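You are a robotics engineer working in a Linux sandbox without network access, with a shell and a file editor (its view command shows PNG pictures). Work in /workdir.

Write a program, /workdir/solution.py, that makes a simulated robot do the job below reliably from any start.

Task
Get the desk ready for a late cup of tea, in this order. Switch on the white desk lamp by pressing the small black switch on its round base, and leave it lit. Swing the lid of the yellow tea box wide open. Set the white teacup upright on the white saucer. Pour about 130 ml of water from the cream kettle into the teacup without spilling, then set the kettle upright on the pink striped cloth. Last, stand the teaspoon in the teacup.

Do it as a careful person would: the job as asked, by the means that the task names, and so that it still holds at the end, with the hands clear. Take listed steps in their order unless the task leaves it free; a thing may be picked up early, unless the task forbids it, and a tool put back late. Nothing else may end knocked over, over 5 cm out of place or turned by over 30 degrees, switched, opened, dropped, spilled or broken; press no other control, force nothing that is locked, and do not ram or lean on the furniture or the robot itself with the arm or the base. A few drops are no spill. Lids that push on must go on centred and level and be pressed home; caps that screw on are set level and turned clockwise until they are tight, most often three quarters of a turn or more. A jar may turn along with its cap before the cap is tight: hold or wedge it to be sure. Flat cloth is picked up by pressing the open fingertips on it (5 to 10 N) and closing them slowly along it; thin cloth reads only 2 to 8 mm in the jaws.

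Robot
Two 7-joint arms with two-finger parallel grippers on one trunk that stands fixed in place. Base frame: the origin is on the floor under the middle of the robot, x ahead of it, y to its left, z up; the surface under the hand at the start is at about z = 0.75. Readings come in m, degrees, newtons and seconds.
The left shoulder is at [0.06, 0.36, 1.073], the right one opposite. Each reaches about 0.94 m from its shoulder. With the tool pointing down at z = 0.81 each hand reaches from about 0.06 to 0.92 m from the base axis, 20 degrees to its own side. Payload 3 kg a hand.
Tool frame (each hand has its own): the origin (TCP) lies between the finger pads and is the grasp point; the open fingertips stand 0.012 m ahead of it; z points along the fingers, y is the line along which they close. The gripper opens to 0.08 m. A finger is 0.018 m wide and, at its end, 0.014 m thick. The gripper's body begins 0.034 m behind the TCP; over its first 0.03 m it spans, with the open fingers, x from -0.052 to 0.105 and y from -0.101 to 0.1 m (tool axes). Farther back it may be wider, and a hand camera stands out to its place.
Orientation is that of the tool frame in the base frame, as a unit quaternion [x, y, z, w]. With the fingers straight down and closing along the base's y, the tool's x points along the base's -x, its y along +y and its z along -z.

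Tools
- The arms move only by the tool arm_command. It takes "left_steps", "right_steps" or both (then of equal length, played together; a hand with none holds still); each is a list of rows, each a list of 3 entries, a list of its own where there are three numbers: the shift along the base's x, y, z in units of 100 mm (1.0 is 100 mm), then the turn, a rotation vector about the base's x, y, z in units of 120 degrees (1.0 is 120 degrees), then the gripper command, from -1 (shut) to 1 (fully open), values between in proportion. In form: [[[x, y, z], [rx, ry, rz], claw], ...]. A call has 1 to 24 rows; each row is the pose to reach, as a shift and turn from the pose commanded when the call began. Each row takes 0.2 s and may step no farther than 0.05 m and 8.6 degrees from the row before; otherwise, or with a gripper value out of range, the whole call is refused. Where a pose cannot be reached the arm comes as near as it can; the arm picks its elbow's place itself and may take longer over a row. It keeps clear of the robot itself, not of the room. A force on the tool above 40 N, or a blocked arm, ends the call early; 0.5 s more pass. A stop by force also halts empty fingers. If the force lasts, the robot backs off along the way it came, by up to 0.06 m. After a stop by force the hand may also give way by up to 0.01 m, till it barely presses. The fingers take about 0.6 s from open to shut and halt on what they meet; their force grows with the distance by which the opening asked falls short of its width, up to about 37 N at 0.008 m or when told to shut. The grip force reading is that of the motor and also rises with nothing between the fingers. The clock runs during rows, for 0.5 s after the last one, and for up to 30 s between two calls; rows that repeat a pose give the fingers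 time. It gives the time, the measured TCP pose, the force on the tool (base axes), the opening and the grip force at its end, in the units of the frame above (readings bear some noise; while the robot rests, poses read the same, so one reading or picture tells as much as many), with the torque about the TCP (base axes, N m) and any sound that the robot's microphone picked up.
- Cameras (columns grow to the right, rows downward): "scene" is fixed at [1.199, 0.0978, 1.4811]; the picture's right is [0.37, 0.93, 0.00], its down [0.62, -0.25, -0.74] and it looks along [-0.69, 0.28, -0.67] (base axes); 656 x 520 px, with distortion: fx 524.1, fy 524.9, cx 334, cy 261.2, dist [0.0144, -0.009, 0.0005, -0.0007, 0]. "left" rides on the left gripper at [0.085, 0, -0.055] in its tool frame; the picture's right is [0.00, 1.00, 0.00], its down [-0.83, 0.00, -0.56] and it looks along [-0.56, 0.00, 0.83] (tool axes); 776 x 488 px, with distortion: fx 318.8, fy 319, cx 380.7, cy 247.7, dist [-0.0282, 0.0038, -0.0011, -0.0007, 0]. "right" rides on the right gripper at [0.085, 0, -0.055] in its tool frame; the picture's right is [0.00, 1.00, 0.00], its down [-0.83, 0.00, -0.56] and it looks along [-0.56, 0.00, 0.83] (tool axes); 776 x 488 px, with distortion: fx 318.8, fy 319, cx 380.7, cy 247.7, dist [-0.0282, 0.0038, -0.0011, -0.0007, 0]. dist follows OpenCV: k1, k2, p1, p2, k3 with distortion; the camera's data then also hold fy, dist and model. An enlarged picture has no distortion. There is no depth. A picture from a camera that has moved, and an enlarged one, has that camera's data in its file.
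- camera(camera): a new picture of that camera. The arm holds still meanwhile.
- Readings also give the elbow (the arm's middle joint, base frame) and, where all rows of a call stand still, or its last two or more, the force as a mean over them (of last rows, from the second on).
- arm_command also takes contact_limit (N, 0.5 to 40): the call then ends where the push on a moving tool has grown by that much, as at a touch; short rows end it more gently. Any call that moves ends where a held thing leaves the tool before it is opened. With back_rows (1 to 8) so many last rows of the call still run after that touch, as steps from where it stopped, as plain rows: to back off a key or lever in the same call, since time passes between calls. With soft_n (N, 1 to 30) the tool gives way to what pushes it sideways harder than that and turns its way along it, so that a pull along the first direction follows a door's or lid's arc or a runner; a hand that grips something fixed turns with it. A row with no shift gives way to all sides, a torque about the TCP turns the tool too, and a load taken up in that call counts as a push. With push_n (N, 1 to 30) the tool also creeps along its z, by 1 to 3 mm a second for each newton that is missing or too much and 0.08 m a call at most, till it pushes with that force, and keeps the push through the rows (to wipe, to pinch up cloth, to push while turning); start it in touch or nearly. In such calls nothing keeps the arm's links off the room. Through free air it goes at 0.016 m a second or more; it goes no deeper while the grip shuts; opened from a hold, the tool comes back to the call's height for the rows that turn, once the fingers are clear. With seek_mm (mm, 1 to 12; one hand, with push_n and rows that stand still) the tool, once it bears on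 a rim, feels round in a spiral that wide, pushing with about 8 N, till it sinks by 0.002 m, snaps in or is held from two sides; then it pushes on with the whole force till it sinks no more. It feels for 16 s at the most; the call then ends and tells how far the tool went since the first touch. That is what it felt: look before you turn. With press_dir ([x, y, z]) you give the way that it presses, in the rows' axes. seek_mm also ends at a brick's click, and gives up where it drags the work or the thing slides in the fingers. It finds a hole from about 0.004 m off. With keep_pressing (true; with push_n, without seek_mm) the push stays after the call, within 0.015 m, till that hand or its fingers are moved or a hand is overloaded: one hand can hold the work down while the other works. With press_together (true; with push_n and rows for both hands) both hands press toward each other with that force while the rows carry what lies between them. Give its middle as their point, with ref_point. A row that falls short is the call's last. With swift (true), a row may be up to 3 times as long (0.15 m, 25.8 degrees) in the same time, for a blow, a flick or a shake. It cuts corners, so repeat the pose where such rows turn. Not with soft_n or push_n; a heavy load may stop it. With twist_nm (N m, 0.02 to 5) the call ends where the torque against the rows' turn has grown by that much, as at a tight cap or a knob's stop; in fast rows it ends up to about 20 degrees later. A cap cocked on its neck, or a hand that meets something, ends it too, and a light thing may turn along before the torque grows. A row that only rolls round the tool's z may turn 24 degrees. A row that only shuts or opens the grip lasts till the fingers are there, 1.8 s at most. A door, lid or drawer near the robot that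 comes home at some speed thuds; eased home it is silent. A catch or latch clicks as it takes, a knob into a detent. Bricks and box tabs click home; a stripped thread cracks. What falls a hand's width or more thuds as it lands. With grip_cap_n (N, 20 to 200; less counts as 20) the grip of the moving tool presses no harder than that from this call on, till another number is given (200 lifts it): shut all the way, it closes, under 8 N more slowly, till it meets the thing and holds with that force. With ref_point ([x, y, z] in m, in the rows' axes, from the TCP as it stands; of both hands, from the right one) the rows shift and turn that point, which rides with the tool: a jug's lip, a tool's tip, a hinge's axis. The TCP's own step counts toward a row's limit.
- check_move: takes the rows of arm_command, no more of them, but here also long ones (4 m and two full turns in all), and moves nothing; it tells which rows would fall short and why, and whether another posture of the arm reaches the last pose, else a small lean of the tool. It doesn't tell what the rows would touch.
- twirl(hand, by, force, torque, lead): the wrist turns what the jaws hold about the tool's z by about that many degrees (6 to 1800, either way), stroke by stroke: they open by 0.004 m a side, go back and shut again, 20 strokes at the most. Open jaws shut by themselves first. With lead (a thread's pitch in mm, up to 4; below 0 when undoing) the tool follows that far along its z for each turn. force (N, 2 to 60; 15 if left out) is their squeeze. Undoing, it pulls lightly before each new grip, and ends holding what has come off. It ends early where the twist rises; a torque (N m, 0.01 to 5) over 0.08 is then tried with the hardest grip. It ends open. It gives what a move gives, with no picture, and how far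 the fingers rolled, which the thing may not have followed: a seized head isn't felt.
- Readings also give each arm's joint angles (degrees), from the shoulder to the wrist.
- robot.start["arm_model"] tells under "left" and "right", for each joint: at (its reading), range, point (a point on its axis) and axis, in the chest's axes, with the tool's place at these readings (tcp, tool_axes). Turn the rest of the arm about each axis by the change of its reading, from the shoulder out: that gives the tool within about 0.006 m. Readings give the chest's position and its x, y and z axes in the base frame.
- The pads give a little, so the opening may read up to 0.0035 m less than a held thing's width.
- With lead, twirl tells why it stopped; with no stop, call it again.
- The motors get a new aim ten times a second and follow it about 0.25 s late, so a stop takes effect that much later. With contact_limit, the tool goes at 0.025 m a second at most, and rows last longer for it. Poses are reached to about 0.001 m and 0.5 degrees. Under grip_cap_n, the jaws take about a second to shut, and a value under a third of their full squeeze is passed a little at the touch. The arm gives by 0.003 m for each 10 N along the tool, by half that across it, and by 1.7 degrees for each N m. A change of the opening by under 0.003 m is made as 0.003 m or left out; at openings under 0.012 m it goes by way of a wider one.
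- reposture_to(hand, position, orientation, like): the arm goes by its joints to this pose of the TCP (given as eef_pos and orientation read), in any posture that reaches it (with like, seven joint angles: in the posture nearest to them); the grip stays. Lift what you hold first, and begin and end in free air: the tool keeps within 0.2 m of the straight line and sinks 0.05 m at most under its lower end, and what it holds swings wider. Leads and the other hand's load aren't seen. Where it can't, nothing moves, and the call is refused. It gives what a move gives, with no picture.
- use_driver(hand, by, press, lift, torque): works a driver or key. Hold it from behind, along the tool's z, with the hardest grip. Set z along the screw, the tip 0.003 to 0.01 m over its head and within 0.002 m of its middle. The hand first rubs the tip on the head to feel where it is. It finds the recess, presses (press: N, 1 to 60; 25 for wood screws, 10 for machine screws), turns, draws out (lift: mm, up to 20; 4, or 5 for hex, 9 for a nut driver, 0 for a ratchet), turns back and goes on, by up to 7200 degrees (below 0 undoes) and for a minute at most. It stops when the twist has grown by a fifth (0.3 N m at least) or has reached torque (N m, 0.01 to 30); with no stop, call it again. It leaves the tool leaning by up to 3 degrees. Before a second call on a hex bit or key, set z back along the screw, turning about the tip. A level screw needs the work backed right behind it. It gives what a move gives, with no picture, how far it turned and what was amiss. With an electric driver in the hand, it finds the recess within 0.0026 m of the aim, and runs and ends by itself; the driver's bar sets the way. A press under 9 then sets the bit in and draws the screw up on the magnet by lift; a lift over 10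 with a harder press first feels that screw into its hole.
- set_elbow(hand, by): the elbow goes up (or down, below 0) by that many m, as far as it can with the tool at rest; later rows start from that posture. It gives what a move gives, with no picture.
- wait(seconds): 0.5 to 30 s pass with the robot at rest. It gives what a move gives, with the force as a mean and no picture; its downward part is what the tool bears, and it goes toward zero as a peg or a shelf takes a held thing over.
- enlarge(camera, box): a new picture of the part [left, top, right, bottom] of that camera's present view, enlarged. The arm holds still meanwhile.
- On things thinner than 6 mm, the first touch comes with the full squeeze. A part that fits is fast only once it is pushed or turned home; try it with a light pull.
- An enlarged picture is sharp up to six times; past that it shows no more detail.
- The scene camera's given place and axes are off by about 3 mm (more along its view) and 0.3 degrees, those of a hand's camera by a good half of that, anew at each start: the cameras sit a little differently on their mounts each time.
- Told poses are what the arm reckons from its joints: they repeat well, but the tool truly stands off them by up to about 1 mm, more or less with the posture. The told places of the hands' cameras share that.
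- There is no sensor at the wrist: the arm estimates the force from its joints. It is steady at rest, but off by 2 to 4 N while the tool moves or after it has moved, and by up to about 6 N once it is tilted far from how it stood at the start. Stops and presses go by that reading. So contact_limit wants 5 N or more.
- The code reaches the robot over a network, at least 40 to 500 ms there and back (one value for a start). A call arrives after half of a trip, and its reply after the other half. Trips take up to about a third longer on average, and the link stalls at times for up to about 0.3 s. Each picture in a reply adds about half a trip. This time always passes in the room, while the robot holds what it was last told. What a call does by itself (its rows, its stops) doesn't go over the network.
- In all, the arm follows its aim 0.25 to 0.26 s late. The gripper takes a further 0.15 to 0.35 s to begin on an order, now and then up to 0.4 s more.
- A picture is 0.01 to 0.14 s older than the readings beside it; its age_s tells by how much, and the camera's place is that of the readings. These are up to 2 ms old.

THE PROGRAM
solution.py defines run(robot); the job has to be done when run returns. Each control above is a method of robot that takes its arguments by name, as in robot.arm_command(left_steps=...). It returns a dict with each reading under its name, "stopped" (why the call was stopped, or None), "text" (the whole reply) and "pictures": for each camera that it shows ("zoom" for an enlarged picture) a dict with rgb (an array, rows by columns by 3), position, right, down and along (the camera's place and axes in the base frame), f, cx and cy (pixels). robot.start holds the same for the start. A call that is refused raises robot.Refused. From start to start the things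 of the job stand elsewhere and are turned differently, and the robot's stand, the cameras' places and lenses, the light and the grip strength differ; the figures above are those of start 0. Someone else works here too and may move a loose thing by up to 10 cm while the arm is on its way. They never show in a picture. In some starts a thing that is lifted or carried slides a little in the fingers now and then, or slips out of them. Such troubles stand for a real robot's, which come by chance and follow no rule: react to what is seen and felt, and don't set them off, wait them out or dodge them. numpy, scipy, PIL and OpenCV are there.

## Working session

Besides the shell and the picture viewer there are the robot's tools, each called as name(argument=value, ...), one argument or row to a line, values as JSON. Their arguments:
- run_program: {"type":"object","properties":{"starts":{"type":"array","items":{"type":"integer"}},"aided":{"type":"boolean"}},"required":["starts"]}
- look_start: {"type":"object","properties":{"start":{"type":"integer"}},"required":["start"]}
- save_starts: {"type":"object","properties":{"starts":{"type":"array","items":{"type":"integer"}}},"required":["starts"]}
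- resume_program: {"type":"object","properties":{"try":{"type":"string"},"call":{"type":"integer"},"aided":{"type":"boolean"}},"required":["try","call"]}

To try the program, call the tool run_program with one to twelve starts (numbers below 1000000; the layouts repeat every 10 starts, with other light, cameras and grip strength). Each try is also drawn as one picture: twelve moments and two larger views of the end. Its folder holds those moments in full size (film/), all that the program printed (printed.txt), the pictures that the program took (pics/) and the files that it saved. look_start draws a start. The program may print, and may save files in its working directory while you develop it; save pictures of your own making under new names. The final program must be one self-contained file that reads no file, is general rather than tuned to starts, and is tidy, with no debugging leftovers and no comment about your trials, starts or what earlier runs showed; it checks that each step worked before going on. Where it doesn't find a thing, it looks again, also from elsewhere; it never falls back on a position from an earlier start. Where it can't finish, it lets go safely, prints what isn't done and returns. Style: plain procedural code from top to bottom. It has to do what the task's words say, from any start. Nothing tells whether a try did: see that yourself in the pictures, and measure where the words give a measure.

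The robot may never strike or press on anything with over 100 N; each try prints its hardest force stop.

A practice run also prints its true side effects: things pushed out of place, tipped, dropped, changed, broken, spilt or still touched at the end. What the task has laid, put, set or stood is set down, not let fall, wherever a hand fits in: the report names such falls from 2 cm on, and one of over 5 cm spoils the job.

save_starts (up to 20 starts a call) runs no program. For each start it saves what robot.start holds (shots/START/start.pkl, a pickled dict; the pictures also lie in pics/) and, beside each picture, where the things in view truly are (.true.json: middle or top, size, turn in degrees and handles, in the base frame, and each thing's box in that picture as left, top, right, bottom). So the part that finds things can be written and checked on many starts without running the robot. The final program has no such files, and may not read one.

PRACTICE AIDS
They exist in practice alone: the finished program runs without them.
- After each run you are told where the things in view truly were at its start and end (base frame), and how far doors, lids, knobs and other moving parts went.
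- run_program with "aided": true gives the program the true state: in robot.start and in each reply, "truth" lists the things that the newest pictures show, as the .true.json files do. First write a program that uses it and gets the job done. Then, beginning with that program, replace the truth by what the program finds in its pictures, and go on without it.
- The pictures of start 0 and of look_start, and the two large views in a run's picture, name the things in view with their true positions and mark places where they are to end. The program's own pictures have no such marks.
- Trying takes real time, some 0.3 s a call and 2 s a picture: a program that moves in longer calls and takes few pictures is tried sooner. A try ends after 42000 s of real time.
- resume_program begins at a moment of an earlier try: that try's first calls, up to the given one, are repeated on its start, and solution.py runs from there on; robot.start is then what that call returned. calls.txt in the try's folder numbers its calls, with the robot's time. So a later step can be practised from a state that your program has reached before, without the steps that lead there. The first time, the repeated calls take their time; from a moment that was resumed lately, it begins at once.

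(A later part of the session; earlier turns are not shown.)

```bash
cd /workdir && ls dev dev/src && wc -l dev/src/*.py && cat dev/exp.sh && cat dev/dry.py
```

```text
dev:
calib.py
dry.py
exp.sh
grid.py
k0.py
kin0.py
lib0.py
mont.py
off.py
old
ovl.py
plans.py
pv.py
src
t1.py
t2.py
tab.py
tclose.py
tclose.sh
tfind.py
tfind.sh
tload.py
trace.py
truth.py
tsurv.py
tsurv.sh

dev/src:
a_core.py
b_arm.py
c_things.py
d_shapes.py
e_sight.py
f_look.py
m_hands.py
n_steps.py
o_kettle.py
p_pour.py
q_spoon.py
z_main.py
  114 dev/src/a_core.py
  406 dev/src/b_arm.py
   72 dev/src/c_things.py
   91 dev/src/d_shapes.py
  303 dev/src/e_sight.py
  141 dev/src/f_look.py
  266 dev/src/m_hands.py
  138 dev/src/n_steps.py
  165 dev/src/o_kettle.py
  118 dev/src/p_pour.py
   83 dev/src/q_spoon.py
   61 dev/src/z_main.py
 1958 total
#!/bin/bash
# exp.sh extra.py.. : solution.py = sources + dev logging + extras
cd /workdir; cat dev/src/[a-z]_*.py dev/truth.py dev/trace.py "$@" > solution.py; python3 -m py_compile solution.py
def pour(hand,plan,camera):
    yaw,clearance,grip,cup=yaw_of(plan["over stops"][-1]),plan["clearance"],state[hand]["grip"],state["things"]["cup"]
    corners = pixels(look(camera), placed(np.vstack([ring(0.06, height, 12) for height in (0, 0.08)]), cup))
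    box = [int(side) for side in (*np.maximum(corners.min(axis=0), 0), *corners.max(axis=0))]
    for t in (50,55):
        tip_kettle(hand,pouring(yaw,np.radians(t),clearance)[1]@grip[1],clearance)
        c,a=watch_cup(camera,box,cup); log('  dry',a,(1000*(c[0]-true_things()['cup'][0])).round())
    state['poured']=130
```

```bash
cd /workdir && cat dev/src/a_core.py dev/src/b_arm.py
```

```text
"""Get the desk ready for tea: lamp, tea box, cup, pour, kettle, spoon."""
from itertools import product

import cv2
import numpy as np
from scipy.spatial import ConvexHull
from scipy.spatial.transform import Rotation

HANDS = ("left", "right")
UP = np.array([0.0, 0.0, 1.0])
DESK = 0.75

# What the program knows as it runs: the robot, its last readings, the things found.
state = {}


class Failed(Exception):
    """An attempt at a step did not work."""


# ---------------------------------------------------------------- geometry

def unit(v):
    v = np.asarray(v, float)
    return v / np.linalg.norm(v, axis=-1, keepdims=True)


def heading(angle):
    return np.array([np.cos(angle), np.sin(angle), 0.0])


def bearing(v):
    return float(np.arctan2(v[1], v[0]))


def wrap(angle):
    return (angle + np.pi) % (2 * np.pi) - np.pi


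def spin(axis, angle):
    return Rotation.from_rotvec(unit(axis) * angle).as_matrix()


def turn_between(first, second):
    return Rotation.from_matrix(second @ np.swapaxes(first, -1, -2)).as_rotvec()


def tool_axes(fingers, closing):
    """The tool's orientation with its z along fingers and its y nearest to closing."""
    z = unit(fingers)
    y = unit(closing - z * (closing @ z))
    return np.column_stack([np.cross(y, z), y, z])


def between(first, second, step=0.02, angle=np.radians(5)):
    """Poses on the straight way from the first pose to the second, the first left out."""
    shift, turn = second[0] - first[0], turn_between(first[1], second[1])
    count = max(1, int(np.ceil(max(np.linalg.norm(shift) / step, np.linalg.norm(turn) / angle))))
    parts = np.arange(1, count + 1) / count
    turns = Rotation.from_rotvec(parts[:, None] * turn).as_matrix()
    return [(first[0] + shift * part, rot @ first[1]) for part, rot in zip(parts, turns)]


def through(poses, step=0.02, angle=np.radians(5)):
    return [pose for a, b in zip(poses, poses[1:]) for pose in between(a, b, step, angle)]


def ring(radius, height, count, centre=(0.0, 0.0)):
    angles = np.arange(count) * 2 * np.pi / count
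    return np.column_stack([centre[0] + radius * np.cos(angles), centre[1] + radius * np.sin(angles),
                            np.full(count, height)])


# A pose is a place and a matrix of axes.
UNMOVED = np.zeros(3), np.eye(3)


def standing(place, yaw, height=0.0):
    return np.array([place[0], place[1], DESK + height]), spin(UP, yaw)


def yaw_of(pose):
    """Where the pose's x points, seen from above, however far it is tipped about its y."""
    return bearing(np.cross(pose[1][:, 1], UP))


def placed(points, pose):
    return np.asarray(points, float) @ pose[1].T + pose[0]


def joined(outer, inner):
    return placed(inner[0], outer), outer[1] @ inner[1]


def inverse(pose):
    return -pose[1].T @ pose[0], pose[1].T


def raised(pose, height):
    return pose[0] + height * UP, pose[1]


def backed(pose, distance):
    return pose[0] - distance * pose[1][:, 2], pose[1]


def tipped(point, place, yaw, tilt):
    """The pose of a thing that has this point of its own at place, and its x end up by tilt."""
    axes = spin(UP, yaw) @ spin([0, 1, 0], -tilt)
    return place - axes @ point, axes


def near(first, second, distance, angle):
    return np.linalg.norm(first[0] - second[0]) < distance and np.linalg.norm(turn_between(first[1], second[1])) < angle

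# ---------------------------------------------------------------- the arms' kinematics and bulk

# Balls that wrap the right arm with all joints at zero: link, place from the shoulder, radius.
# The left arm is its mirror image.
SHOULDER_BALLS = [
    [0, -0.03, 0, -0.28, 0.115], [0, 0, 0, -0.2, 0.07], [1, 0, 0, -0.12, 0.065], [1, 0, -0.07, 0, 0.065],
    [1, 0, -0.03, -0.03, 0.065], [2, 0, 0.07, 0, 0.065], [2, 0, 0.03, 0.05, 0.062], [2, 0, 0, 0.12, 0.062],
    [2, 0, 0, 0.18, 0.062]]
ELBOW_BALLS = [
    [3, 0, 0, 0.24, 0.062], [3, 0.04, 0.03, 0.28, 0.062], [3, 0.0825, 0.06, 0.316, 0.06], [3, 0.0825, 0.02, 0.316, 0.06],
    [4, 0.0825, -0.02, 0.316, 0.06], [4, 0.0825, -0.06, 0.316, 0.06], [4, 0.04, -0.03, 0.35, 0.062], [4, 0, 0, 0.4, 0.062],
    [5, 0, 0, 0.46, 0.062], [5, 0, 0.03, 0.51, 0.055], [5, 0, 0.07, 0.56, 0.04]]
WRIST_BALLS = [
    [5, 0, 0.09, 0.61, 0.036], [5, 0, 0.09, 0.655, 0.04], [5, 0, 0.075, 0.7, 0.058], [5, 0, 0.03, 0.7, 0.055],
    [6, 0, -0.005, 0.7, 0.055], [6, -0.045, 0, 0.69, 0.05], [6, -0.088, 0, 0.66, 0.053],
    [6, -0.088, 0, 0.71, 0.052], [7, -0.088, 0, 0.765, 0.052]]
ARM_BALLS = np.array(SHOULDER_BALLS + ELBOW_BALLS + WRIST_BALLS)
# Balls that wrap a hand, in the tool frame.
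HAND_BALLS = np.array(
    [[0, y, -0.072, 0.034] for y in np.linspace(-0.075, 0.075, 6)]
    + [[0, y, -0.047, 0.017] for y in np.linspace(-0.087, 0.087, 8)]
    + [[0, y, -0.128, 0.037] for y in (-0.062, 0.062)]
    + [[-0.038, y, z, 0.019] for y in (-0.009, 0.009) for z in (-0.052, -0.075)]
    + [[0.092, 0, -0.064, 0.025], [0.055, 0, -0.08, 0.016]])
JOINT_MARGIN = np.radians(7)


def learn_arms(start):
    """Put each arm's model into the base frame with all its joints at zero."""
    chest, axes = np.array(start["chest position"]), np.array(start["chest axes"]).T
    for hand in HANDS:
        model = start["arm_model"][hand]
        rot, shift, points, lines = axes, chest, [], []
        for point, axis, at in zip(np.array(model["point"]), unit(model["axis"]), model["at"]):
            points.append(rot @ point + shift)
            lines.append(rot @ axis)
            back = spin(axis, -np.radians(at))
            rot, shift = rot @ back, shift + rot @ (point - back @ point)
        left, _, right = np.linalg.svd(rot @ np.array(model["tool_axes"]).T)
        cross = np.array([np.cross(np.eye(3), line) for line in lines])
        state[hand] = {"points": np.array(points), "axes": np.array(lines), "cross": cross,
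                       "tcp": rot @ model["tcp"] + shift, "tool": left @ right,
                       "limits": np.radians(model["range"]).T, "mount": np.zeros(3),
                       "opening": 0.08, "holds": None, "load": np.zeros((0, 4))}


def link_frames(hand, joints):
    """For postures (n, 7): how each link is turned (n, 8, 3, 3) and shifted (n, 8, 3)."""
    arm = state[hand]
    sin, cos = np.sin(joints)[..., None, None], np.cos(joints)[..., None, None]
    own = np.eye(3) + sin * arm["cross"] + (1 - cos) * (arm["cross"] @ arm["cross"])
    offset = arm["points"] - (own @ arm["points"][..., None])[..., 0]
    rots, shifts = np.empty((len(joints), 8, 3, 3)), np.zeros((len(joints), 8, 3))
    rots[:, 0] = np.eye(3)
    for i in range(7):
        rots[:, i + 1] = rots[:, i] @ own[:, i]
        shifts[:, i + 1] = shifts[:, i] + (rots[:, i] @ offset[:, i, :, None])[..., 0]
    return rots, shifts


def tool_pose(hand, joints):
    rots, shifts = link_frames(hand, joints[None])
    return rots[0, 7] @ state[hand]["tcp"] + shifts[0, 7], rots[0, 7] @ state[hand]["tool"]


def step_towards(hand, joints, places, axes, most=0.35):
    """One least-norm step of each posture towards its pose; also gives how far off it was."""
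    arm = state[hand]
    rots, shifts = link_frames(hand, joints)
    tcp, tool = rots[:, 7] @ arm["tcp"] + shifts[:, 7], rots[:, 7] @ arm["tool"]
    lines = (rots[:, :7] @ arm["axes"][..., None])[..., 0]
    points = (rots[:, :7] @ arm["points"][..., None])[..., 0] + shifts[:, :7]
    effect = np.concatenate([np.cross(lines, tcp[:, None] - points), 0.3 * lines], axis=2)
    error = np.concatenate([places - tcp, 0.3 * turn_between(tool, axes)], axis=1)
    normal = np.swapaxes(effect, 1, 2) @ effect + 1e-4 * np.eye(6)
    step = (effect @ np.linalg.solve(normal, error[..., None]))[..., 0]
    step /= np.maximum(1, np.abs(step).max(axis=1, keepdims=True) / most)
    return joints + step, np.linalg.norm(error, axis=1)


def limit_room(hand, joints):
    low, high = state[hand]["limits"]
    return np.minimum(joints - low, high - joints).min(axis=-1)


def postures(hand, poses, seeds=40):
    """Postures that reach these poses, and for each the number of its pose."""
    low, high = state[hand]["limits"]
    which = np.repeat(np.arange(len(poses)), seeds)
    places, axes = (np.array([pose[i] for pose in poses])[which] for i in (0, 1))
    joints = state["random"].uniform(0.8 * low + 0.2 * high, 0.2 * low + 0.8 * high, (len(which), 7))
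    joints[::seeds] = posture(hand)
    for _ in range(36):
        joints, error = step_towards(hand, joints, places, axes)
        joints = np.clip(joints, low + JOINT_MARGIN, high - JOINT_MARGIN)
    good = error < 5e-4
    return joints[good], which[good]


def follow(hand, joints, ways):
    """The postures (n, m, 7) that the arm takes along n ways of poses, and which ways it can go."""
    places, axes = (np.array([[pose[i] for pose in way] for way in ways]) for i in (0, 1))
    track, able = [joints], np.ones(len(joints), bool)
    for k in range(places.shape[1] - 1):
        shift, turn = places[:, k + 1] - places[:, k], turn_between(axes[:, k], axes[:, k + 1])
        count = int(max(np.linalg.norm(shift, axis=1).max() / 0.025, np.linalg.norm(turn, axis=1).max() / 0.12)) + 1
        for part in np.arange(1, count + 1) / count:
            alive = np.flatnonzero(able)
            if len(alive) == 0:
                break
            aim = (places[alive, k] + part * shift[alive],
                   Rotation.from_rotvec(part * turn[alive]).as_matrix() @ axes[alive, k])
            reached = joints[alive]
            for _ in range(3):
                reached, error = step_towards(hand, reached, *aim)
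            able[alive] = ((error < 1e-3) & (np.abs(reached - joints[alive]).max(axis=1) < 0.4)
                           & (limit_room(hand, reached) > 0.5 * JOINT_MARGIN))
            joints = joints.copy()
            joints[alive] = reached
            track.append(joints)
    return np.stack(track, axis=1), able


def tool_balls(opening):
    fingers = [[0, side * (opening / 2 + out), z, r] for side in (-1, 1)
               for out, z, r in ((0.007, 0.002, 0.011), (0.017, -0.02, 0.013))]
    return np.vstack([HAND_BALLS, fingers])


def arm_balls(hand, joints, opening=None, load=None):
    """Centres (n, m, 3) and radii of the balls round the arm, its hand and what that holds."""
    arm = state[hand]
    own = tool_balls(arm["opening"] if opening is None else opening)
    load = arm["load"] if load is None else load
    own = np.concatenate([np.broadcast_to(part, (len(joints), *part.shape[-2:])) for part in (own, load)], axis=1)
    rots, shifts = link_frames(hand, joints)
    link = ARM_BALLS[:, 0].astype(int)
    at_zero = ARM_BALLS[:, 1:4] * [1, -1 if hand == "left" else 1, 1] + arm["points"][0]
    centres = (rots[:, link] @ at_zero[..., None])[..., 0] + shifts[:, link]
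    on_tool = (own[..., :3] @ arm["tool"].T + arm["tcp"]) @ np.swapaxes(rots[:, 7], 1, 2) + shifts[:, 7, None]
    return np.concatenate([centres, on_tool], axis=1), np.r_[ARM_BALLS[:, 4], own[0, :, 3]]


def cylinder_gap(points, foot, top, radius):
    length = np.linalg.norm(top - foot)
    offset = points - foot
    along = offset @ ((top - foot) / length)
    aside = np.sqrt(np.maximum(np.einsum("...i,...i", offset, offset) - along ** 2, 0)) - radius
    beyond = np.maximum(-along, along - length)
    return np.hypot(np.maximum(aside, 0), np.maximum(beyond, 0)) + np.minimum(np.maximum(aside, beyond), 0)


def ball_gap(first, first_radii, second, second_radii):
    squares = ((first ** 2).sum(-1)[..., None] + (second ** 2).sum(-1)[..., None, :]
               - 2 * first @ np.swapaxes(second, -1, -2))
    return (np.sqrt(np.maximum(squares, 0)) - first_radii[:, None] - second_radii).min(axis=(-1, -2))


def room(hand, joints, touching=(), gone=(), floor=0.04, opening=None, load=None):
    """The least gap, for each posture, between the arm and the things, the desk and the robot.

    Fingers and load may touch the things named in touching, and the hand may come close to them;
    those in gone are not there. Hand and load keep floor over the desk; with None only the
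    hand's body has to stay off it.
    """
    shape = joints.shape[:-1]
    joints = joints.reshape(-1, 7)
    if len(joints) > 600:
        own_loads = load is not None and load.ndim == 3
        return np.concatenate([
            room(hand, joints[i:i + 600], touching, gone, floor, opening, load[i:i + 600] if own_loads else load)
            for i in range(0, len(joints), 600)]).reshape(shape)
    centres, radii = arm_balls(hand, joints, opening, load)
    elbow, wrist, palm, fingers = np.cumsum([len(part) for part in (SHOULDER_BALLS, ELBOW_BALLS, WRIST_BALLS, HAND_BALLS)])
    height = centres[..., 2] - radii - DESK
    theirs, their_radii = arm_balls(other_hand(hand), posture(other_hand(hand))[None])
    gaps = [height[:, elbow:palm].min(axis=1) - 0.03, height[:, palm:fingers].min(axis=1) + 0.005,
            0.95 - (np.abs(centres[..., 1]) + radii).max(axis=1),
            ball_gap(centres[:, wrist:], radii[wrist:], centres[:, :elbow], radii[:elbow]) - 0.015,
            ball_gap(centres[:, palm:], radii[palm:], centres[:, elbow:wrist], radii[elbow:wrist]) + 0.01,
            ball_gap(centres[:, elbow:], radii[elbow:], theirs[:, :elbow], their_radii[:elbow]) - 0.005,
            ball_gap(centres[:, elbow:], radii[elbow:], theirs[:, elbow:], their_radii[elbow:]) - 0.02]
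    if floor is not None:
        gaps.append(height[:, palm:].min(axis=1) - floor + 0.015)
    least, most = centres.min(axis=0) - radii[:, None] - 0.05, centres.max(axis=0) + radii[:, None] + 0.05
    for name, cylinders in obstacles().items():
        for foot, top, radius in () if name in gone else cylinders:
            close = (most > np.minimum(foot, top) - radius) & (least < np.maximum(foot, top) + radius)
            close = np.flatnonzero(close.all(axis=1))
            close = close[(close >= elbow) & ((close < fingers) | (name not in touching))]
            if len(close):
                gap = cylinder_gap(centres[:, close], foot, top, radius) - radii[close]
                gaps.append(np.where((close >= palm) & (name in touching), 3 * gap + 0.012, gap).min(axis=1))
    return np.min(gaps, axis=0).reshape(shape)


def other_hand(hand):
    return HANDS[1 - HANDS.index(hand)]


def joint_line(first, second):
    count = max(2, int(np.ceil(np.abs(second - first).max() / np.radians(2.5))) + 1)
    return np.linspace(first, second, count)


def find_route(hand, goal, margin=0.03):
    """Postures from the present one to the goal, with clear straight joint moves between them."""
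    begin = posture(hand)
    ends = np.array([begin, goal])
    end_room = np.minimum(room(hand, ends) - 0.002, margin)

    def clear(first, second):
        line = joint_line(first, second)
        away = np.abs(line[:, None] - ends).max(axis=2)
        needed = np.minimum(margin, (end_room + 0.06 * away).min(axis=1))
        return bool((room(hand, line) >= needed).all())

    route = [begin, goal] if clear(begin, goal) else None
    low, high = state[hand]["limits"]
    trees = [[(begin, None)], [(goal, None)]]
    for attempt in range(3000):
        if route:
            break
        tree, other_tree = trees[attempt % 2], trees[1 - attempt % 2]
        aim = state["random"].uniform(low + JOINT_MARGIN, high - JOINT_MARGIN)
        if attempt % 4 < 2:
            aim = 0.6 * (begin + state["random"].uniform() * (goal - begin)) + 0.4 * aim
        parent = min(tree, key=lambda node: np.abs(node[0] - aim).sum())
        aim = parent[0] + (aim - parent[0]) * min(1, state["random"].uniform(0.2, 1) / np.abs(aim - parent[0]).max())
        if not clear(parent[0], aim):
            continue
        tree.append((aim, parent))
        partner = min(other_tree, key=lambda node: np.abs(node[0] - aim).sum())
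        if clear(aim, partner[0]):
            route = branch(tree[-1])[::-1] + branch(partner)
            route = route[::-1] if attempt % 2 else route
    if not route:
        return None
    for _ in range(4):
        route = route[:1] + [q for a, b in zip(route, route[1:]) for q in ((a + b) / 2, b)]
        short, i = route[:1], 0
        while i < len(route) - 1:
            i = next((j for j in range(len(route) - 1, i + 1, -1) if clear(route[i], route[j])), i + 1)
            short.append(route[i])
        route = short[::-1]
    return route


def branch(node):
    chain = []
    while node:
        chain.append(node[0])
        node = node[1]
    return chain


# ---------------------------------------------------------------- planning

# A plan is a dict: the hand, its first and its latest posture, its latest pose, its legs by
# name, the ease of its tightest spot (1 is ample, 0 is touching) and its cost.

def worth(plan):
    return plan["ease"] - plan["cost"]


def ease_of(hand, track, gap):
    """How far a run of postures keeps from things, from joint limits and from a stretched arm."""
    limits = limit_room(hand, track).min(axis=-1) / np.radians(22)
    stretch = (track[..., 3].min(axis=-1) - np.radians(30)) / np.radians(25)
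    return np.minimum(np.minimum(limits, stretch), np.minimum(gap / 0.025, 1))


def best_plans(plans, count):
    """The best plans of each hand, leaving out those that are all but the same as a better one."""
    kept = {hand: {} for hand in HANDS}
    for plan in sorted(plans, key=worth, reverse=True):
        if len(kept[plan["hand"]]) < count:
            kept[plan["hand"]].setdefault(tuple(np.round(np.r_[plan["first"], plan["joints"]] / 0.35)), plan)
    return sorted([plan for hand in HANDS for plan in kept[hand].values()], key=worth, reverse=True)


def open_plans(choices, hands=HANDS, count=120, seeds=16, **checks):
    """Plans that begin at one of the choices: dicts with a pose, a cost and what else is to be kept."""
    plans = []
    for hand in hands:
        joints, which = postures(hand, [choice["pose"] for choice in choices], seeds)
        if len(joints) == 0:
            continue
        ease = ease_of(hand, joints[:, None], room(hand, joints, **checks))
        far = 0.015 * np.abs(joints - posture(hand)).sum(axis=1) + 0.15 * np.maximum(0, np.abs(joints[:, 1]) - 1)
        far += state["doubt"] * state["random"].uniform(size=len(choices))[which]
        plans += [dict(choices[i], hand=hand, first=q, joints=q, ease=e, cost=choices[i].get("cost", 0) + c)
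                  for q, i, e, c in zip(joints, which, ease, far) if e > 0]
    return best_plans(plans, count)


def plan_from_here(hand, **kept):
    return [dict(kept, hand=hand, first=posture(hand), joints=posture(hand), pose=pose_of(hand), ease=1.0, cost=0.0)]


def extend(plans, leg, options, count=30, **checks):
    """Add a leg to the plans. options(plan) lists dicts with a way of poses, a cost and what is to be kept."""
    longer = []
    for hand in HANDS:
        pairs = [(plan, option) for plan in plans if plan["hand"] == hand for option in options(plan)]
        if not pairs:
            continue
        track, able = follow(hand, np.array([plan["joints"] for plan, _ in pairs]),
                             [[plan["pose"], *option["way"]] for plan, option in pairs])
        if not able.any():
            continue
        pairs, track = [pair for pair, good in zip(pairs, able) if good], track[able]
        settings = dict(checks)
        if callable(settings.get("load")):
            settings["load"] = np.repeat([checks["load"](plan) for plan, _ in pairs], track.shape[1], axis=0)
        gap = room(hand, track, **settings)
        # A tight spot at the very beginning is not this leg's fault.
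        left_behind = np.clip(np.abs(track - track[:, :1]).sum(axis=2) / 0.5, 0, 1)
        gap += np.maximum(0.02 - gap[:, :1], 0) * (1 - left_behind)
        ease = ease_of(hand, track[:, 1:], gap.min(axis=1))
        effort = 0.01 * np.abs(np.diff(track, axis=1)).sum(axis=(1, 2))
        longer += [{**plan, **option, leg: option["way"], "pose": option["way"][-1], "joints": run[-1],
                    "ease": min(plan["ease"], e), "cost": plan["cost"] + option.get("cost", 0) + c}
                   for (plan, option), run, e, c in zip(pairs, track, ease, effort) if e > 0]
    return best_plans(longer, count)


# ---------------------------------------------------------------- moving

def note(reply):
    if "left_eef_pos" in reply:
        state["readings"] = reply
    return reply


def reading(hand, name):
    return np.array(state["readings"][hand + "_" + name], float)


def posture(hand):
    return np.radians(reading(hand, "joint angles"))


def pose_of(hand):
    return reading(hand, "eef_pos"), Rotation.from_quat(reading(hand, "orientation")).as_matrix()


def play(hand, poses, **options):
    """Take the tool through these poses, one row each. Gives the reason if it was stopped."""
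    claw = float(np.clip(state[hand]["opening"] / 0.04 - 1, -1, 1))
    for first in range(0, len(poses), 24):
        place, axes = pose_of(hand)
        rows = [[(10 * (p - place)).tolist(), (np.degrees(turn_between(axes, r)) / 120).tolist(), claw]
                for p, r in poses[first:first + 24]]
        stopped = note(state["robot"].arm_command(**{hand + "_steps": rows}, **options))["stopped"]
        if stopped:
            return stopped
    return None


def glide(hand, *poses, step=0.02, angle=np.radians(5), rest=1, **options):
    """Go straight from pose to pose. Gives the reason if it was stopped."""
    way = through([pose_of(hand), *poses], step, angle)
    return play(hand, way + way[-1:] * rest, **options)


def move(hand, *poses, **options):
    """Like glide, for a way that has to be free."""
    stopped = glide(hand, *poses, **options)
    if stopped or not near(pose_of(hand), poses[-1], 0.012, 0.09):
        raise Failed(f"the {hand} hand did not get where it should ({stopped or 'out of reach'})")


def set_jaws(hand, opening, rows=4, **options):
    state[hand]["opening"] = opening
    play(hand, [pose_of(hand)] * rows, **options)
    return float(reading(hand, "width"))


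def swing(hand, goal, depth=0):
    """One straight joint move, halved where the robot finds it too wide."""
    place, axes = tool_pose(hand, goal)
    try:
        reply = note(state["robot"].reposture_to(hand=hand, position=place.tolist(), like=np.degrees(goal).tolist(),
                                                 orientation=Rotation.from_matrix(axes).as_quat().tolist()))
    except state["robot"].Refused as refusal:
        if depth == 3:
            raise Failed(f"the {hand} arm could not change its posture ({refusal})")
        swing(hand, (posture(hand) + goal) / 2, depth + 1)
        swing(hand, goal, depth + 1)
        return
    if reply["stopped"]:
        raise Failed(f"the {hand} arm was stopped on its way ({reply['stopped']})")


def travel(hand, goal):
    """Take the arm through free air to a posture."""
    route = find_route(hand, goal) or find_route(hand, goal, 0.012)
    if not route:
        raise Failed(f"no free way for the {hand} arm")
    for first, second in zip(route, route[1:]):
        pieces = int(np.ceil(np.abs(second - first).max() / np.radians(70)))
        for joints in np.linspace(first, second, pieces + 1)[1:]:
            swing(hand, joints)
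```

```bash
cd /workdir && cat dev/src/c_things.py dev/src/d_shapes.py dev/src/f_look.py
```

```text
# ---------------------------------------------------------------- the things' bulk

# Each thing has its own frame: z up from its foot, x towards the handle, the spoon's bowl, the
# box's opening edge or the lamp's shade. Cylinders are given by their two ends and their radius.
BULK = {
    "kettle": [((0, 0, 0), (0, 0, 0.06), 0.079), ((0, 0, 0.06), (0, 0, 0.12), 0.074),
               ((0, 0, 0.12), (0, 0, 0.165), 0.069), ((0, 0, 0.165), (0, 0, 0.206), 0.064),
               ((-0.06, 0, 0.17), (-0.06, 0, 0.199), 0.022), ((-0.015, 0, 0.2), (-0.015, 0, 0.229), 0.014),
               ((0.06, 0, 0.181), (0.125, 0, 0.181), 0.013), ((0.129, 0, 0.04), (0.124, 0, 0.18), 0.014),
               ((0.07, 0, 0.04), (0.125, 0, 0.05), 0.014), ((0.053, -0.092, 0.01), (0.053, -0.092, 0.028), 0.02)],
    "cup": [((0, 0, 0), (0, 0, 0.063), 0.044), ((0.056, 0, 0.01), (0.056, 0, 0.057), 0.014)],
    "saucer": [((0, 0, 0), (0, 0, 0.021), 0.076)],
    "box": [((0, y, 0), (0, y, 0.051), 0.039) for y in (-0.022, 0.022)],
    "lid": [((-0.045, y, 0.05), (-0.045, y, 0.112), 0.022) for y in (-0.03, 0, 0.03)],
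    "lamp base": [((0, 0, 0), (0, 0, 0.02), 0.087)],
    "lamp": [((0, 0, 0), (0, 0, 0.06), 0.022), ((0, 0, 0.04), (-0.047, 0, 0.28), 0.026),
             ((-0.055, 0, 0.26), (0.18, 0, 0.41), 0.026), ((0.175, 0, 0.455), (0.2, 0, 0.38), 0.04),
             ((0.203, 0, 0.385), (0.226, 0, 0.32), 0.078)],
}
# Where the tall things may be as long as they have not been seen.
UNSEEN = {"kettle": (np.array([0.55, 0, DESK]), np.array([0.55, 0, DESK + 0.23]), 0.8),
          "lamp": (np.array([1.0, 0, DESK]), np.array([1.0, 0, DESK + 0.46]), 0.5)}
TRUNK = [(np.array([-0.05, 0, 0.6]), np.array([-0.05, 0, 1.9]), 0.06)]
# Balls that wrap a thing that is carried.
LOADS = {
    "kettle": np.array([[*p, 0.011] for p in ring(0.068, 0.01, 22)] + [[*p, 0.012] for p in ring(0.05, 0.19, 12)]
                       + [[0, 0, 0.072, 0.073], [0, 0, 0.105, 0.07], [0, 0, 0.14, 0.066], [-0.068, 0, 0.188, 0.011],
                          [-0.015, 0, 0.216, 0.013], [0.053, -0.092, 0.02, 0.02], [0.1, 0, 0.04, 0.014]]
                       + [[0.127, 0, z, 0.015] for z in (0.05, 0.08, 0.11, 0.14, 0.17)]),
    "cup": np.array([[0, 0, 0.038, 0.04], [0.054, 0, 0.038, 0.016]] + [[*p, 0.008] for p in ring(0.037, 0.056, 10)]),
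    "spoon": np.array([[x, 0, 0.006, 0.005] for x in (-0.066, -0.045, 0, 0.02)] + [[x, 0, 0.008, 0.011] for x in (0.04, 0.058)]),
}
# What the jaws read when they hold a thing, and how far they are opened to take it.
WIDTHS = {"kettle": (0.018, 0.028), "cup": (0.0015, 0.009), "spoon": (0.001, 0.012)}
OPENINGS = {"kettle": 0.046, "cup": 0.03, "spoon": 0.024}

SWITCH = np.array([0.029, 0.0466, 0.023])
HINGE = np.array([-0.03, 0, 0.05])
WELL = 0.006
SPOUT = np.array([-0.079, 0, 0.196])
TOE = np.array([-0.071, 0, 0])
SPOON_TIP = np.array([0.07, 0, 0.008])


def obstacles():
    """The cylinders, in the base frame, of all that stands about and is not in a hand."""
    things = dict(state["things"])
    things["lamp base"] = things.get("lamp")
    things["lid"] = things.get("box") if state["lid open"] else None
    cylinders = {"trunk": TRUNK, **{name: [space] for name, space in UNSEEN.items() if name not in things}}
    for name, shape in BULK.items():
        if things.get(name) is not None and name not in (state["left"]["holds"], state["right"]["holds"]):
            cylinders[name] = [(*placed([foot, top], things[name]), radius) for foot, top, radius in shape]
    return cylinders


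def load_of(name, grip):
    """The thing's balls in the tool frame; grip is the tool's pose in the thing's frame."""
    return np.column_stack([placed(LOADS[name][:, :3], inverse(grip)), LOADS[name][:, 3]])


def sight_gap(eyes, points, centres, radii):
    """How far the lines from the eyes to the points pass from the balls: (eyes, points, balls)."""
    rays = points[None] - eyes[:, None]
    lengths = np.linalg.norm(rays, axis=-1, keepdims=True)
    offsets = centres[None] - eyes[:, None]
    along = (rays / lengths) @ np.swapaxes(offsets, 1, 2)
    beyond = along - np.clip(along, 0, lengths)
    squares = (offsets ** 2).sum(axis=-1)[:, None] - along ** 2 + beyond ** 2
    return np.sqrt(np.maximum(squares, 0)) - radii


# ---------------------------------------------------------------- how the things look

# Colours as their middle and their spread in log brightness, log red over green and log blue over green.
PALE, CREAM, DARK, YELLOW, PINK, STEEL, WOOD = range(7)
COLOURS = [((5.1, -0.05, 0.05), (0.9, 0.27, 0.25)), ((5.1, -0.02, -0.06), (0.8, 0.22, 0.2)), ((3.7, -0.05, 0.08), (0.92, 0.35, 0.3)),
           ((4.6, 0.02, -1.15), (1.5, 0.25, 0.6)), ((5.0, 0.3, 0.24), (0.9, 0.2, 0.17)), ((4.9, -0.06, 0.03), (1.5, 0.22, 0.22)),
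           ((4.8, 0.17, -0.55), (1.2, 0.28, 0.42))]


def part(colour, points, stress=1.0):
    """A convex piece of a thing, given by points on it (mm). Stress is how much it counts in a picture."""
    points = np.asarray(points, float) / 1000
    hull = ConvexHull(points)
    face, corner = np.nonzero(hull.neighbors > np.arange(len(hull.simplices))[:, None])
    faces = np.column_stack([face, hull.neighbors[face, corner]])
    middle = (points.min(axis=0) + points.max(axis=0)) / 2
    return {"colour": colour, "stress": stress, "planes": hull.equations, "triangles": points[hull.simplices], "faces": faces,
            "edges": points[hull.simplices[face[:, None], (corner[:, None] + [1, 2]) % 3]],
            "sharp": hull.equations[faces, :3].prod(axis=1).sum(axis=1) < 0.45,
            "middle": middle, "size": np.linalg.norm(points - middle, axis=1).max()}


def lathe(profile, centre=(0, 0), count=36):
    return np.vstack([ring(radius, height, count, centre) for radius, height in profile])


def block(xs, ys, zs):
    return np.array(list(product(xs, ys, zs)), float)


def tube(colour, way, radius, width, stress):
    """A bent rod along these points of the x-z plane."""
    ball = lathe([(np.cos(a), np.sin(a)) for a in np.radians([-75, -45, -15, 15, 45, 75])], count=12)
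    ball *= 1.02 * np.array([radius, width, radius])
    return [part(colour, np.vstack([ball + [a[0], 0, a[1]], ball + [b[0], 0, b[1]]]), stress) for a, b in zip(way, way[1:])]


def box_shape(opened):
    def lid(points):
        return (points - 1000 * HINGE) @ spin([0, 1, 0], -opened).T + 1000 * HINGE

    return [part(YELLOW, block((-30, 30), (-45, 45), (0, 49))), part(YELLOW, lid(block((-29, 32.2), (-45.5, 45.5), (49.5, 50.5)))),
            part(None, block((-28.5, 28.5), (-43.5, 43.5), (48, 49.5)), 0.5),
            part(PALE, lid(block((-25, 29), (-41, 41), (50, 51))), 1.5), part(PALE, lid(block((-21, -2), (-36, 36), (50, 51.5))), 1.5)]


SHAPES = {
    "kettle": [part(CREAM, lathe([(79.5, 15), (75, 60), (68, 125), (62, 190)])), part(DARK, lathe([(77, 1), (77, 15)])),
               part(None, lathe([(61.7, 190), (61.7, 196)]), 0.5),
               part(DARK, np.maximum(lathe([(60, 195.5), (60, 200), (45, 204), (20, 207)]), [-44.5, -99, 0]), 2),
               part(DARK, lathe([(9, 218), (12, 220), (12, 224.5), (9, 226.5)], (-13, 0), 16)),
               part(CREAM, [(-80, 0, 196), (-53, 26, 196), (-53, -26, 196), (-63, 0, 165)], 0.5),
               part(DARK, np.vstack([block((-10, 10), (-77.5, -72), (42,)), block((-10, 10), (-68, -62), (140,))]) @ spin(UP, 0.175)),
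               part(DARK, block((100, 125), (-12.5, 12.5), (18, 25)) @ spin(UP, np.radians(60))),
               *tube(DARK, [(67, 176.5), (96, 180), (113, 174), (123, 157.5), (127, 75), (124.5, 55), (109, 43), (80, 36.5)], 11.5, 11, 2)],
    "cup": [part(PALE, lathe([(21, 0), (30.5, 10), (36.3, 20), (40, 30), (42, 45), (43.4, 61.8)])),
            part(PALE, lathe([(40.5, 61.5), (40.5, 62.5)]), 0.7),
            *tube(PALE, [(44, 51), (54, 52), (61, 47), (63.5, 40), (59.5, 29), (48, 21.5), (36, 18)], 4.5, 5.7, 1.5)],
    "saucer": [part(PALE, lathe([(35, 0), (75, 18), (75, 19.5)]))],
    "lamp": [part(PALE, lathe([(85, 1), (85, 12), (81, 17), (65, 19)])), part(DARK, lathe([(7.5, 17), (7.5, 22.5)], 1000 * SWITCH[:2], 16), 8)],
    "box": box_shape(0),
    "cloth": [part(PINK, block((-75, 75), (-75, 75), (1, 3)))],
    "spoon": [part(STEEL, [(x, side * y, z + up) for x, y, z in piece for side in (-1, 1) for up in (-0.7, 0.7)])
              for piece in ([(-69, 2, 1), (-66, 4, 1), (-58, 4.5, 1.5), (-30, 3.3, 5)], [(-31, 3.3, 5), (1, 2.1, 11)],
                            [(0, 2.1, 11), (15, 1.9, 13), (27, 2.3, 11)])]
             + [part(STEEL, lathe([(5, 1), (11, 5), (14.3, 10)], count=20) * [1.55, 1, 1] + [47, 0, 0]),
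                part(WOOD, block((-82, 82), (-17, 17), (-1, 0)), 0.55)],
    "pads": [part(DARK, block((-9.2, 9), (side * 40, side * 48.9), (-5.3, 9.4))) for side in (-1, 1)],
}
SHAPES["raised spoon"] = SHAPES["spoon"][:-1]
# For each thing: the height of its most telling outline and the turn after which that repeats (0 if
# it is round), how much its colours count against its edges, how well each of these shows as a
# rule, how many places are tried in a search, and the least match that is believed.
LOOKS = {name: dict(zip(("top", "period", "tint", "edges", "colours", "seeds", "least"), row)) for name, *row in [
    ("kettle", 0.2, 0, 0.5, 0.36, 0.8, 3, 0.55),
    ("cup", 0.061, 0, 0.5, 0.4, 0.8, 4, 0.55),
    ("saucer", 0.02, 0, 0.5, 0.7, 0.9, 4, 0.5),
    ("lamp", 0.017, 360, 0.5, 0.45, 0.8, 6, 0.55),
    ("box", 0.05, 180, 1, 0.26, 0.72, 5, 0.55),
    ("cloth", 0.003, 90, 1.5, 0.5, 0.65, 4, 0.5),
    ("spoon", 0.007, 360, 3, 0.35, 0.8, 12, 0.42),
    ("raised spoon", 0, 0, 0.7, 0.35, 0.7, 0, 0),
    ("pads", 0, 0, 0.4, 0.3, 0.7, 0, 0)]}
# A finger whose pad faces -y, and the hand's body, in the tool frame.
FINGER = [part(None, block((-10, 10), (-1, 16), (-7, 14))),
          part(None, np.vstack([block((-11, 11), (0, 18), (-4, -3)), block((-13, 13), (9, 31), (-40, -20))]))]
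CAMERA_PLACE = np.array([0.085, 0, -0.055])
CAMERA_AXES = np.column_stack([[0, 1, 0], unit([-0.8265, 0, -0.563]), unit([-0.563, 0, 0.8265])])
PALM = [part(None, block((-34, 34), (-105, 105), (-90, -33)))]


# ---------------------------------------------------------------- looking

THINGS = ("kettle", "cup", "saucer", "lamp", "box", "cloth", "spoon")
# How far a thing tends to slip in the fingers, along and about the tool's axes.
SLIPS = {"cup": np.array([0.003, 0.001, 0.005, 0.03, 0.14, 0.04]), "kettle": np.array([0.003, 0.001, 0.003, 0.05, 0.05, 0.03])}


def look(camera):
    return view_of(state["robot"].camera(camera=camera)["pictures"][camera], camera)


def within(place, distance):
    return lambda places: np.linalg.norm((places - place)[..., :2], axis=-1) < distance


def keep(name, pose):
    """Note where a thing stands. A cup in the saucer and a kettle on the cloth stand a little higher."""
    under, height = {"cup": ("saucer", WELL), "kettle": ("cloth", 0.003)}.get(name, (None, 0))
    on_it = under in state["things"] and within(pose[0], 0.03)(state["things"][under][0])
    state["things"][name] = standing(pose[0], yaw_of(pose), height * on_it)


def is_plain(name, sighting):
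    return sighting["match"] > LOOKS[name]["least"] and sighting["seen"] > 0.2


def likeliest(name, sightings):
    """The strongest sighting. It counts less where it is far from before, turned otherwise, or was proved wrong."""
    before = state["things"].get(name)
    for sighting in sightings:
        pose = sighting["pose"]
        sighting["evidence"] *= 0.5 ** sum(within(place, 0.025)(pose[0]) for place in state["misses"][name])
        if before:
            sighting["evidence"] *= 1 - (0.25 if name == "box" else 0.06) * min(1, abs(wrap(yaw_of(pose) - yaw_of(before))) / 0.6)
            sighting["evidence"] *= 1 if within(before[0], 0.13)(pose[0]) else 0.5
    return strongest(sightings)[0]


def locate(views, name, thorough):
    """Find a thing in the views and note its place. Tells whether it was seen."""
    before = state["things"].get(name)
    found = [settled(views, name, before, 0.005, 0.05)] if before else []
    if thorough or not found:
        found += search(views, name, within(np.zeros(3), 1.2), before[0][2] - DESK if before else 0)
    elif found[0]["seen"] > 0.3 and not is_plain(name, found[0]):
        found += search(views, name, within(before[0], 0.13))
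    sighting = likeliest(name, found) if found else None
    if not sighting or not is_plain(name, sighting):
        return False
    pose, exact = sighting["pose"], state["exact"].get(name)
    if exact and within(exact[0], 0.012)(pose[0]):
        pose = exact if name in ("kettle", "box", "lamp", "spoon") and near(exact, pose, 0.02, 0.2) else (exact[0], pose[1])
    keep(name, pose)
    return True


def take_stock(views):
    """Bring the places of the things up to date. The lamp is left alone, since it looks quite different once lit."""
    state["views"] = views
    for name in THINGS:
        if name not in (state["left"]["holds"], state["right"]["holds"]) and not (name == "lamp" and name in state["things"]):
            locate(views, name, thorough=False)


def look_closely(name, hand):
    """Place a thing exactly, by the camera of a hand that is near it. Tells whether it was there."""
    thought, view = state["things"][name], look(hand)
    found = [settled([view], name, thought, shift, turn) for shift, turn in ((0.002, 0.02), (0.006, 0.07), (0.012, 0.12))]
    sighting = likeliest(name, found + search([view], name, within(thought[0], 0.13), thought[0][2] - DESK))
    if sighting["match"] < 0.5 or sighting["seen"] < 0.2:
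        state["misses"][name].append(thought[0])
        return False
    # From above, a cup's handle hardly shows.
    keep(name, (sighting["pose"][0], thought[1]) if name == "cup" else sighting["pose"])
    state["exact"][name] = state["things"][name]
    return True


def look_at_load(hand):
    """See how the thing sits in the fingers. Tells whether it has slipped."""
    arm, view, thought = state[hand], look(hand), held_pose(hand)
    name, grip = arm["holds"], arm["grip"]
    poses = [fit([view], name, thought, size * SLIPS[name], grip, rounds=12) for size in (0.5, 0.5, 1, 1, 2, 2, 3)]
    poses = [fit([view], name, pose, 0.3 * SLIPS[name], grip, rounds=8) for pose in poses]
    (match, _, _), pose = max(((likeness(view, name, pose), pose) for pose in poses), key=lambda pair: pair[0][2])
    slipped = match > 0.6 and not near(pose, thought, 0.006, 0.08)
    if slipped or (match > 0.6 and name == "kettle"):
        arm["grip"] = joined(inverse(pose), pose_of(hand))
        arm["load"] = load_of(name, arm["grip"])
    return slipped


def desk_is_bare(points):
    """Whether each of these points of the desk shows as plain wood in one of the latest views."""
    points = np.reshape(points, (-1, 3))
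    wood = [in_sight(view, points) * look_up(view, 1, points[None], DIRECTIONS + WOOD)[0] for view in state["views"]]
    return bool((np.max(wood, axis=0) > 0.5).all())


def warmth(points):
    """How warm the light is at these points, in each of the latest views that shows them."""
    values = []
    for view in state["views"]:
        columns, rows = np.clip(np.round(pixels(view, points)).astype(int), 0, view["size"] - 1).T
        values.append(np.where(in_sight(view, points), view["tones"][rows, columns] @ [0, 1, -1], np.nan))
    return np.array(values)


def note_darkness():
    pool = placed(np.vstack([ring(radius, 0, int(400 * radius), (0.3, 0)) for radius in (0.04, 0.08, 0.12, 0.16)]), state["things"]["lamp"])
    state["darkness"] = pool, warmth(pool)


def lamp_is_lit():
    pool, before = state["darkness"]
    return np.nanmedian(warmth(pool) - before) > 0.1


def lid_angle(hand):
    """How far the box's lid stands open."""
    view, angles, evidence = look(hand), np.radians(np.arange(0, 121, 12)), []
    for angle in angles:
        SHAPES["box"] = box_shape(angle)
        evidence.append(settled([view], "box", state["things"]["box"], 0.004, 0.03)["evidence"])
    SHAPES["box"] = box_shape(angles[np.argmax(evidence)])
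    return angles[np.argmax(evidence)]


def spoon_stands(hand):
    """Whether the spoon's handle is seen leaning out of the cup."""
    view, cup = look(hand), state["things"]["cup"][0]
    del state["things"]["spoon"]
    for yaw in np.radians(np.arange(0, 360, 12)):
        leaning = joined((cup, spin(UP, yaw)), (np.array([-0.036, 0, 0.05]), spin([0, 1, 0], np.radians(44))))
        pose = fit([view], "raised spoon", leaning, np.array([0.003, 0.003, 0.003, 0.15, 0.04, 0.06]), rounds=8)
        match, share, _ = likeness(view, "raised spoon", pose)
        if match > 0.6 and share > 0.2:
            return True
    return False
```

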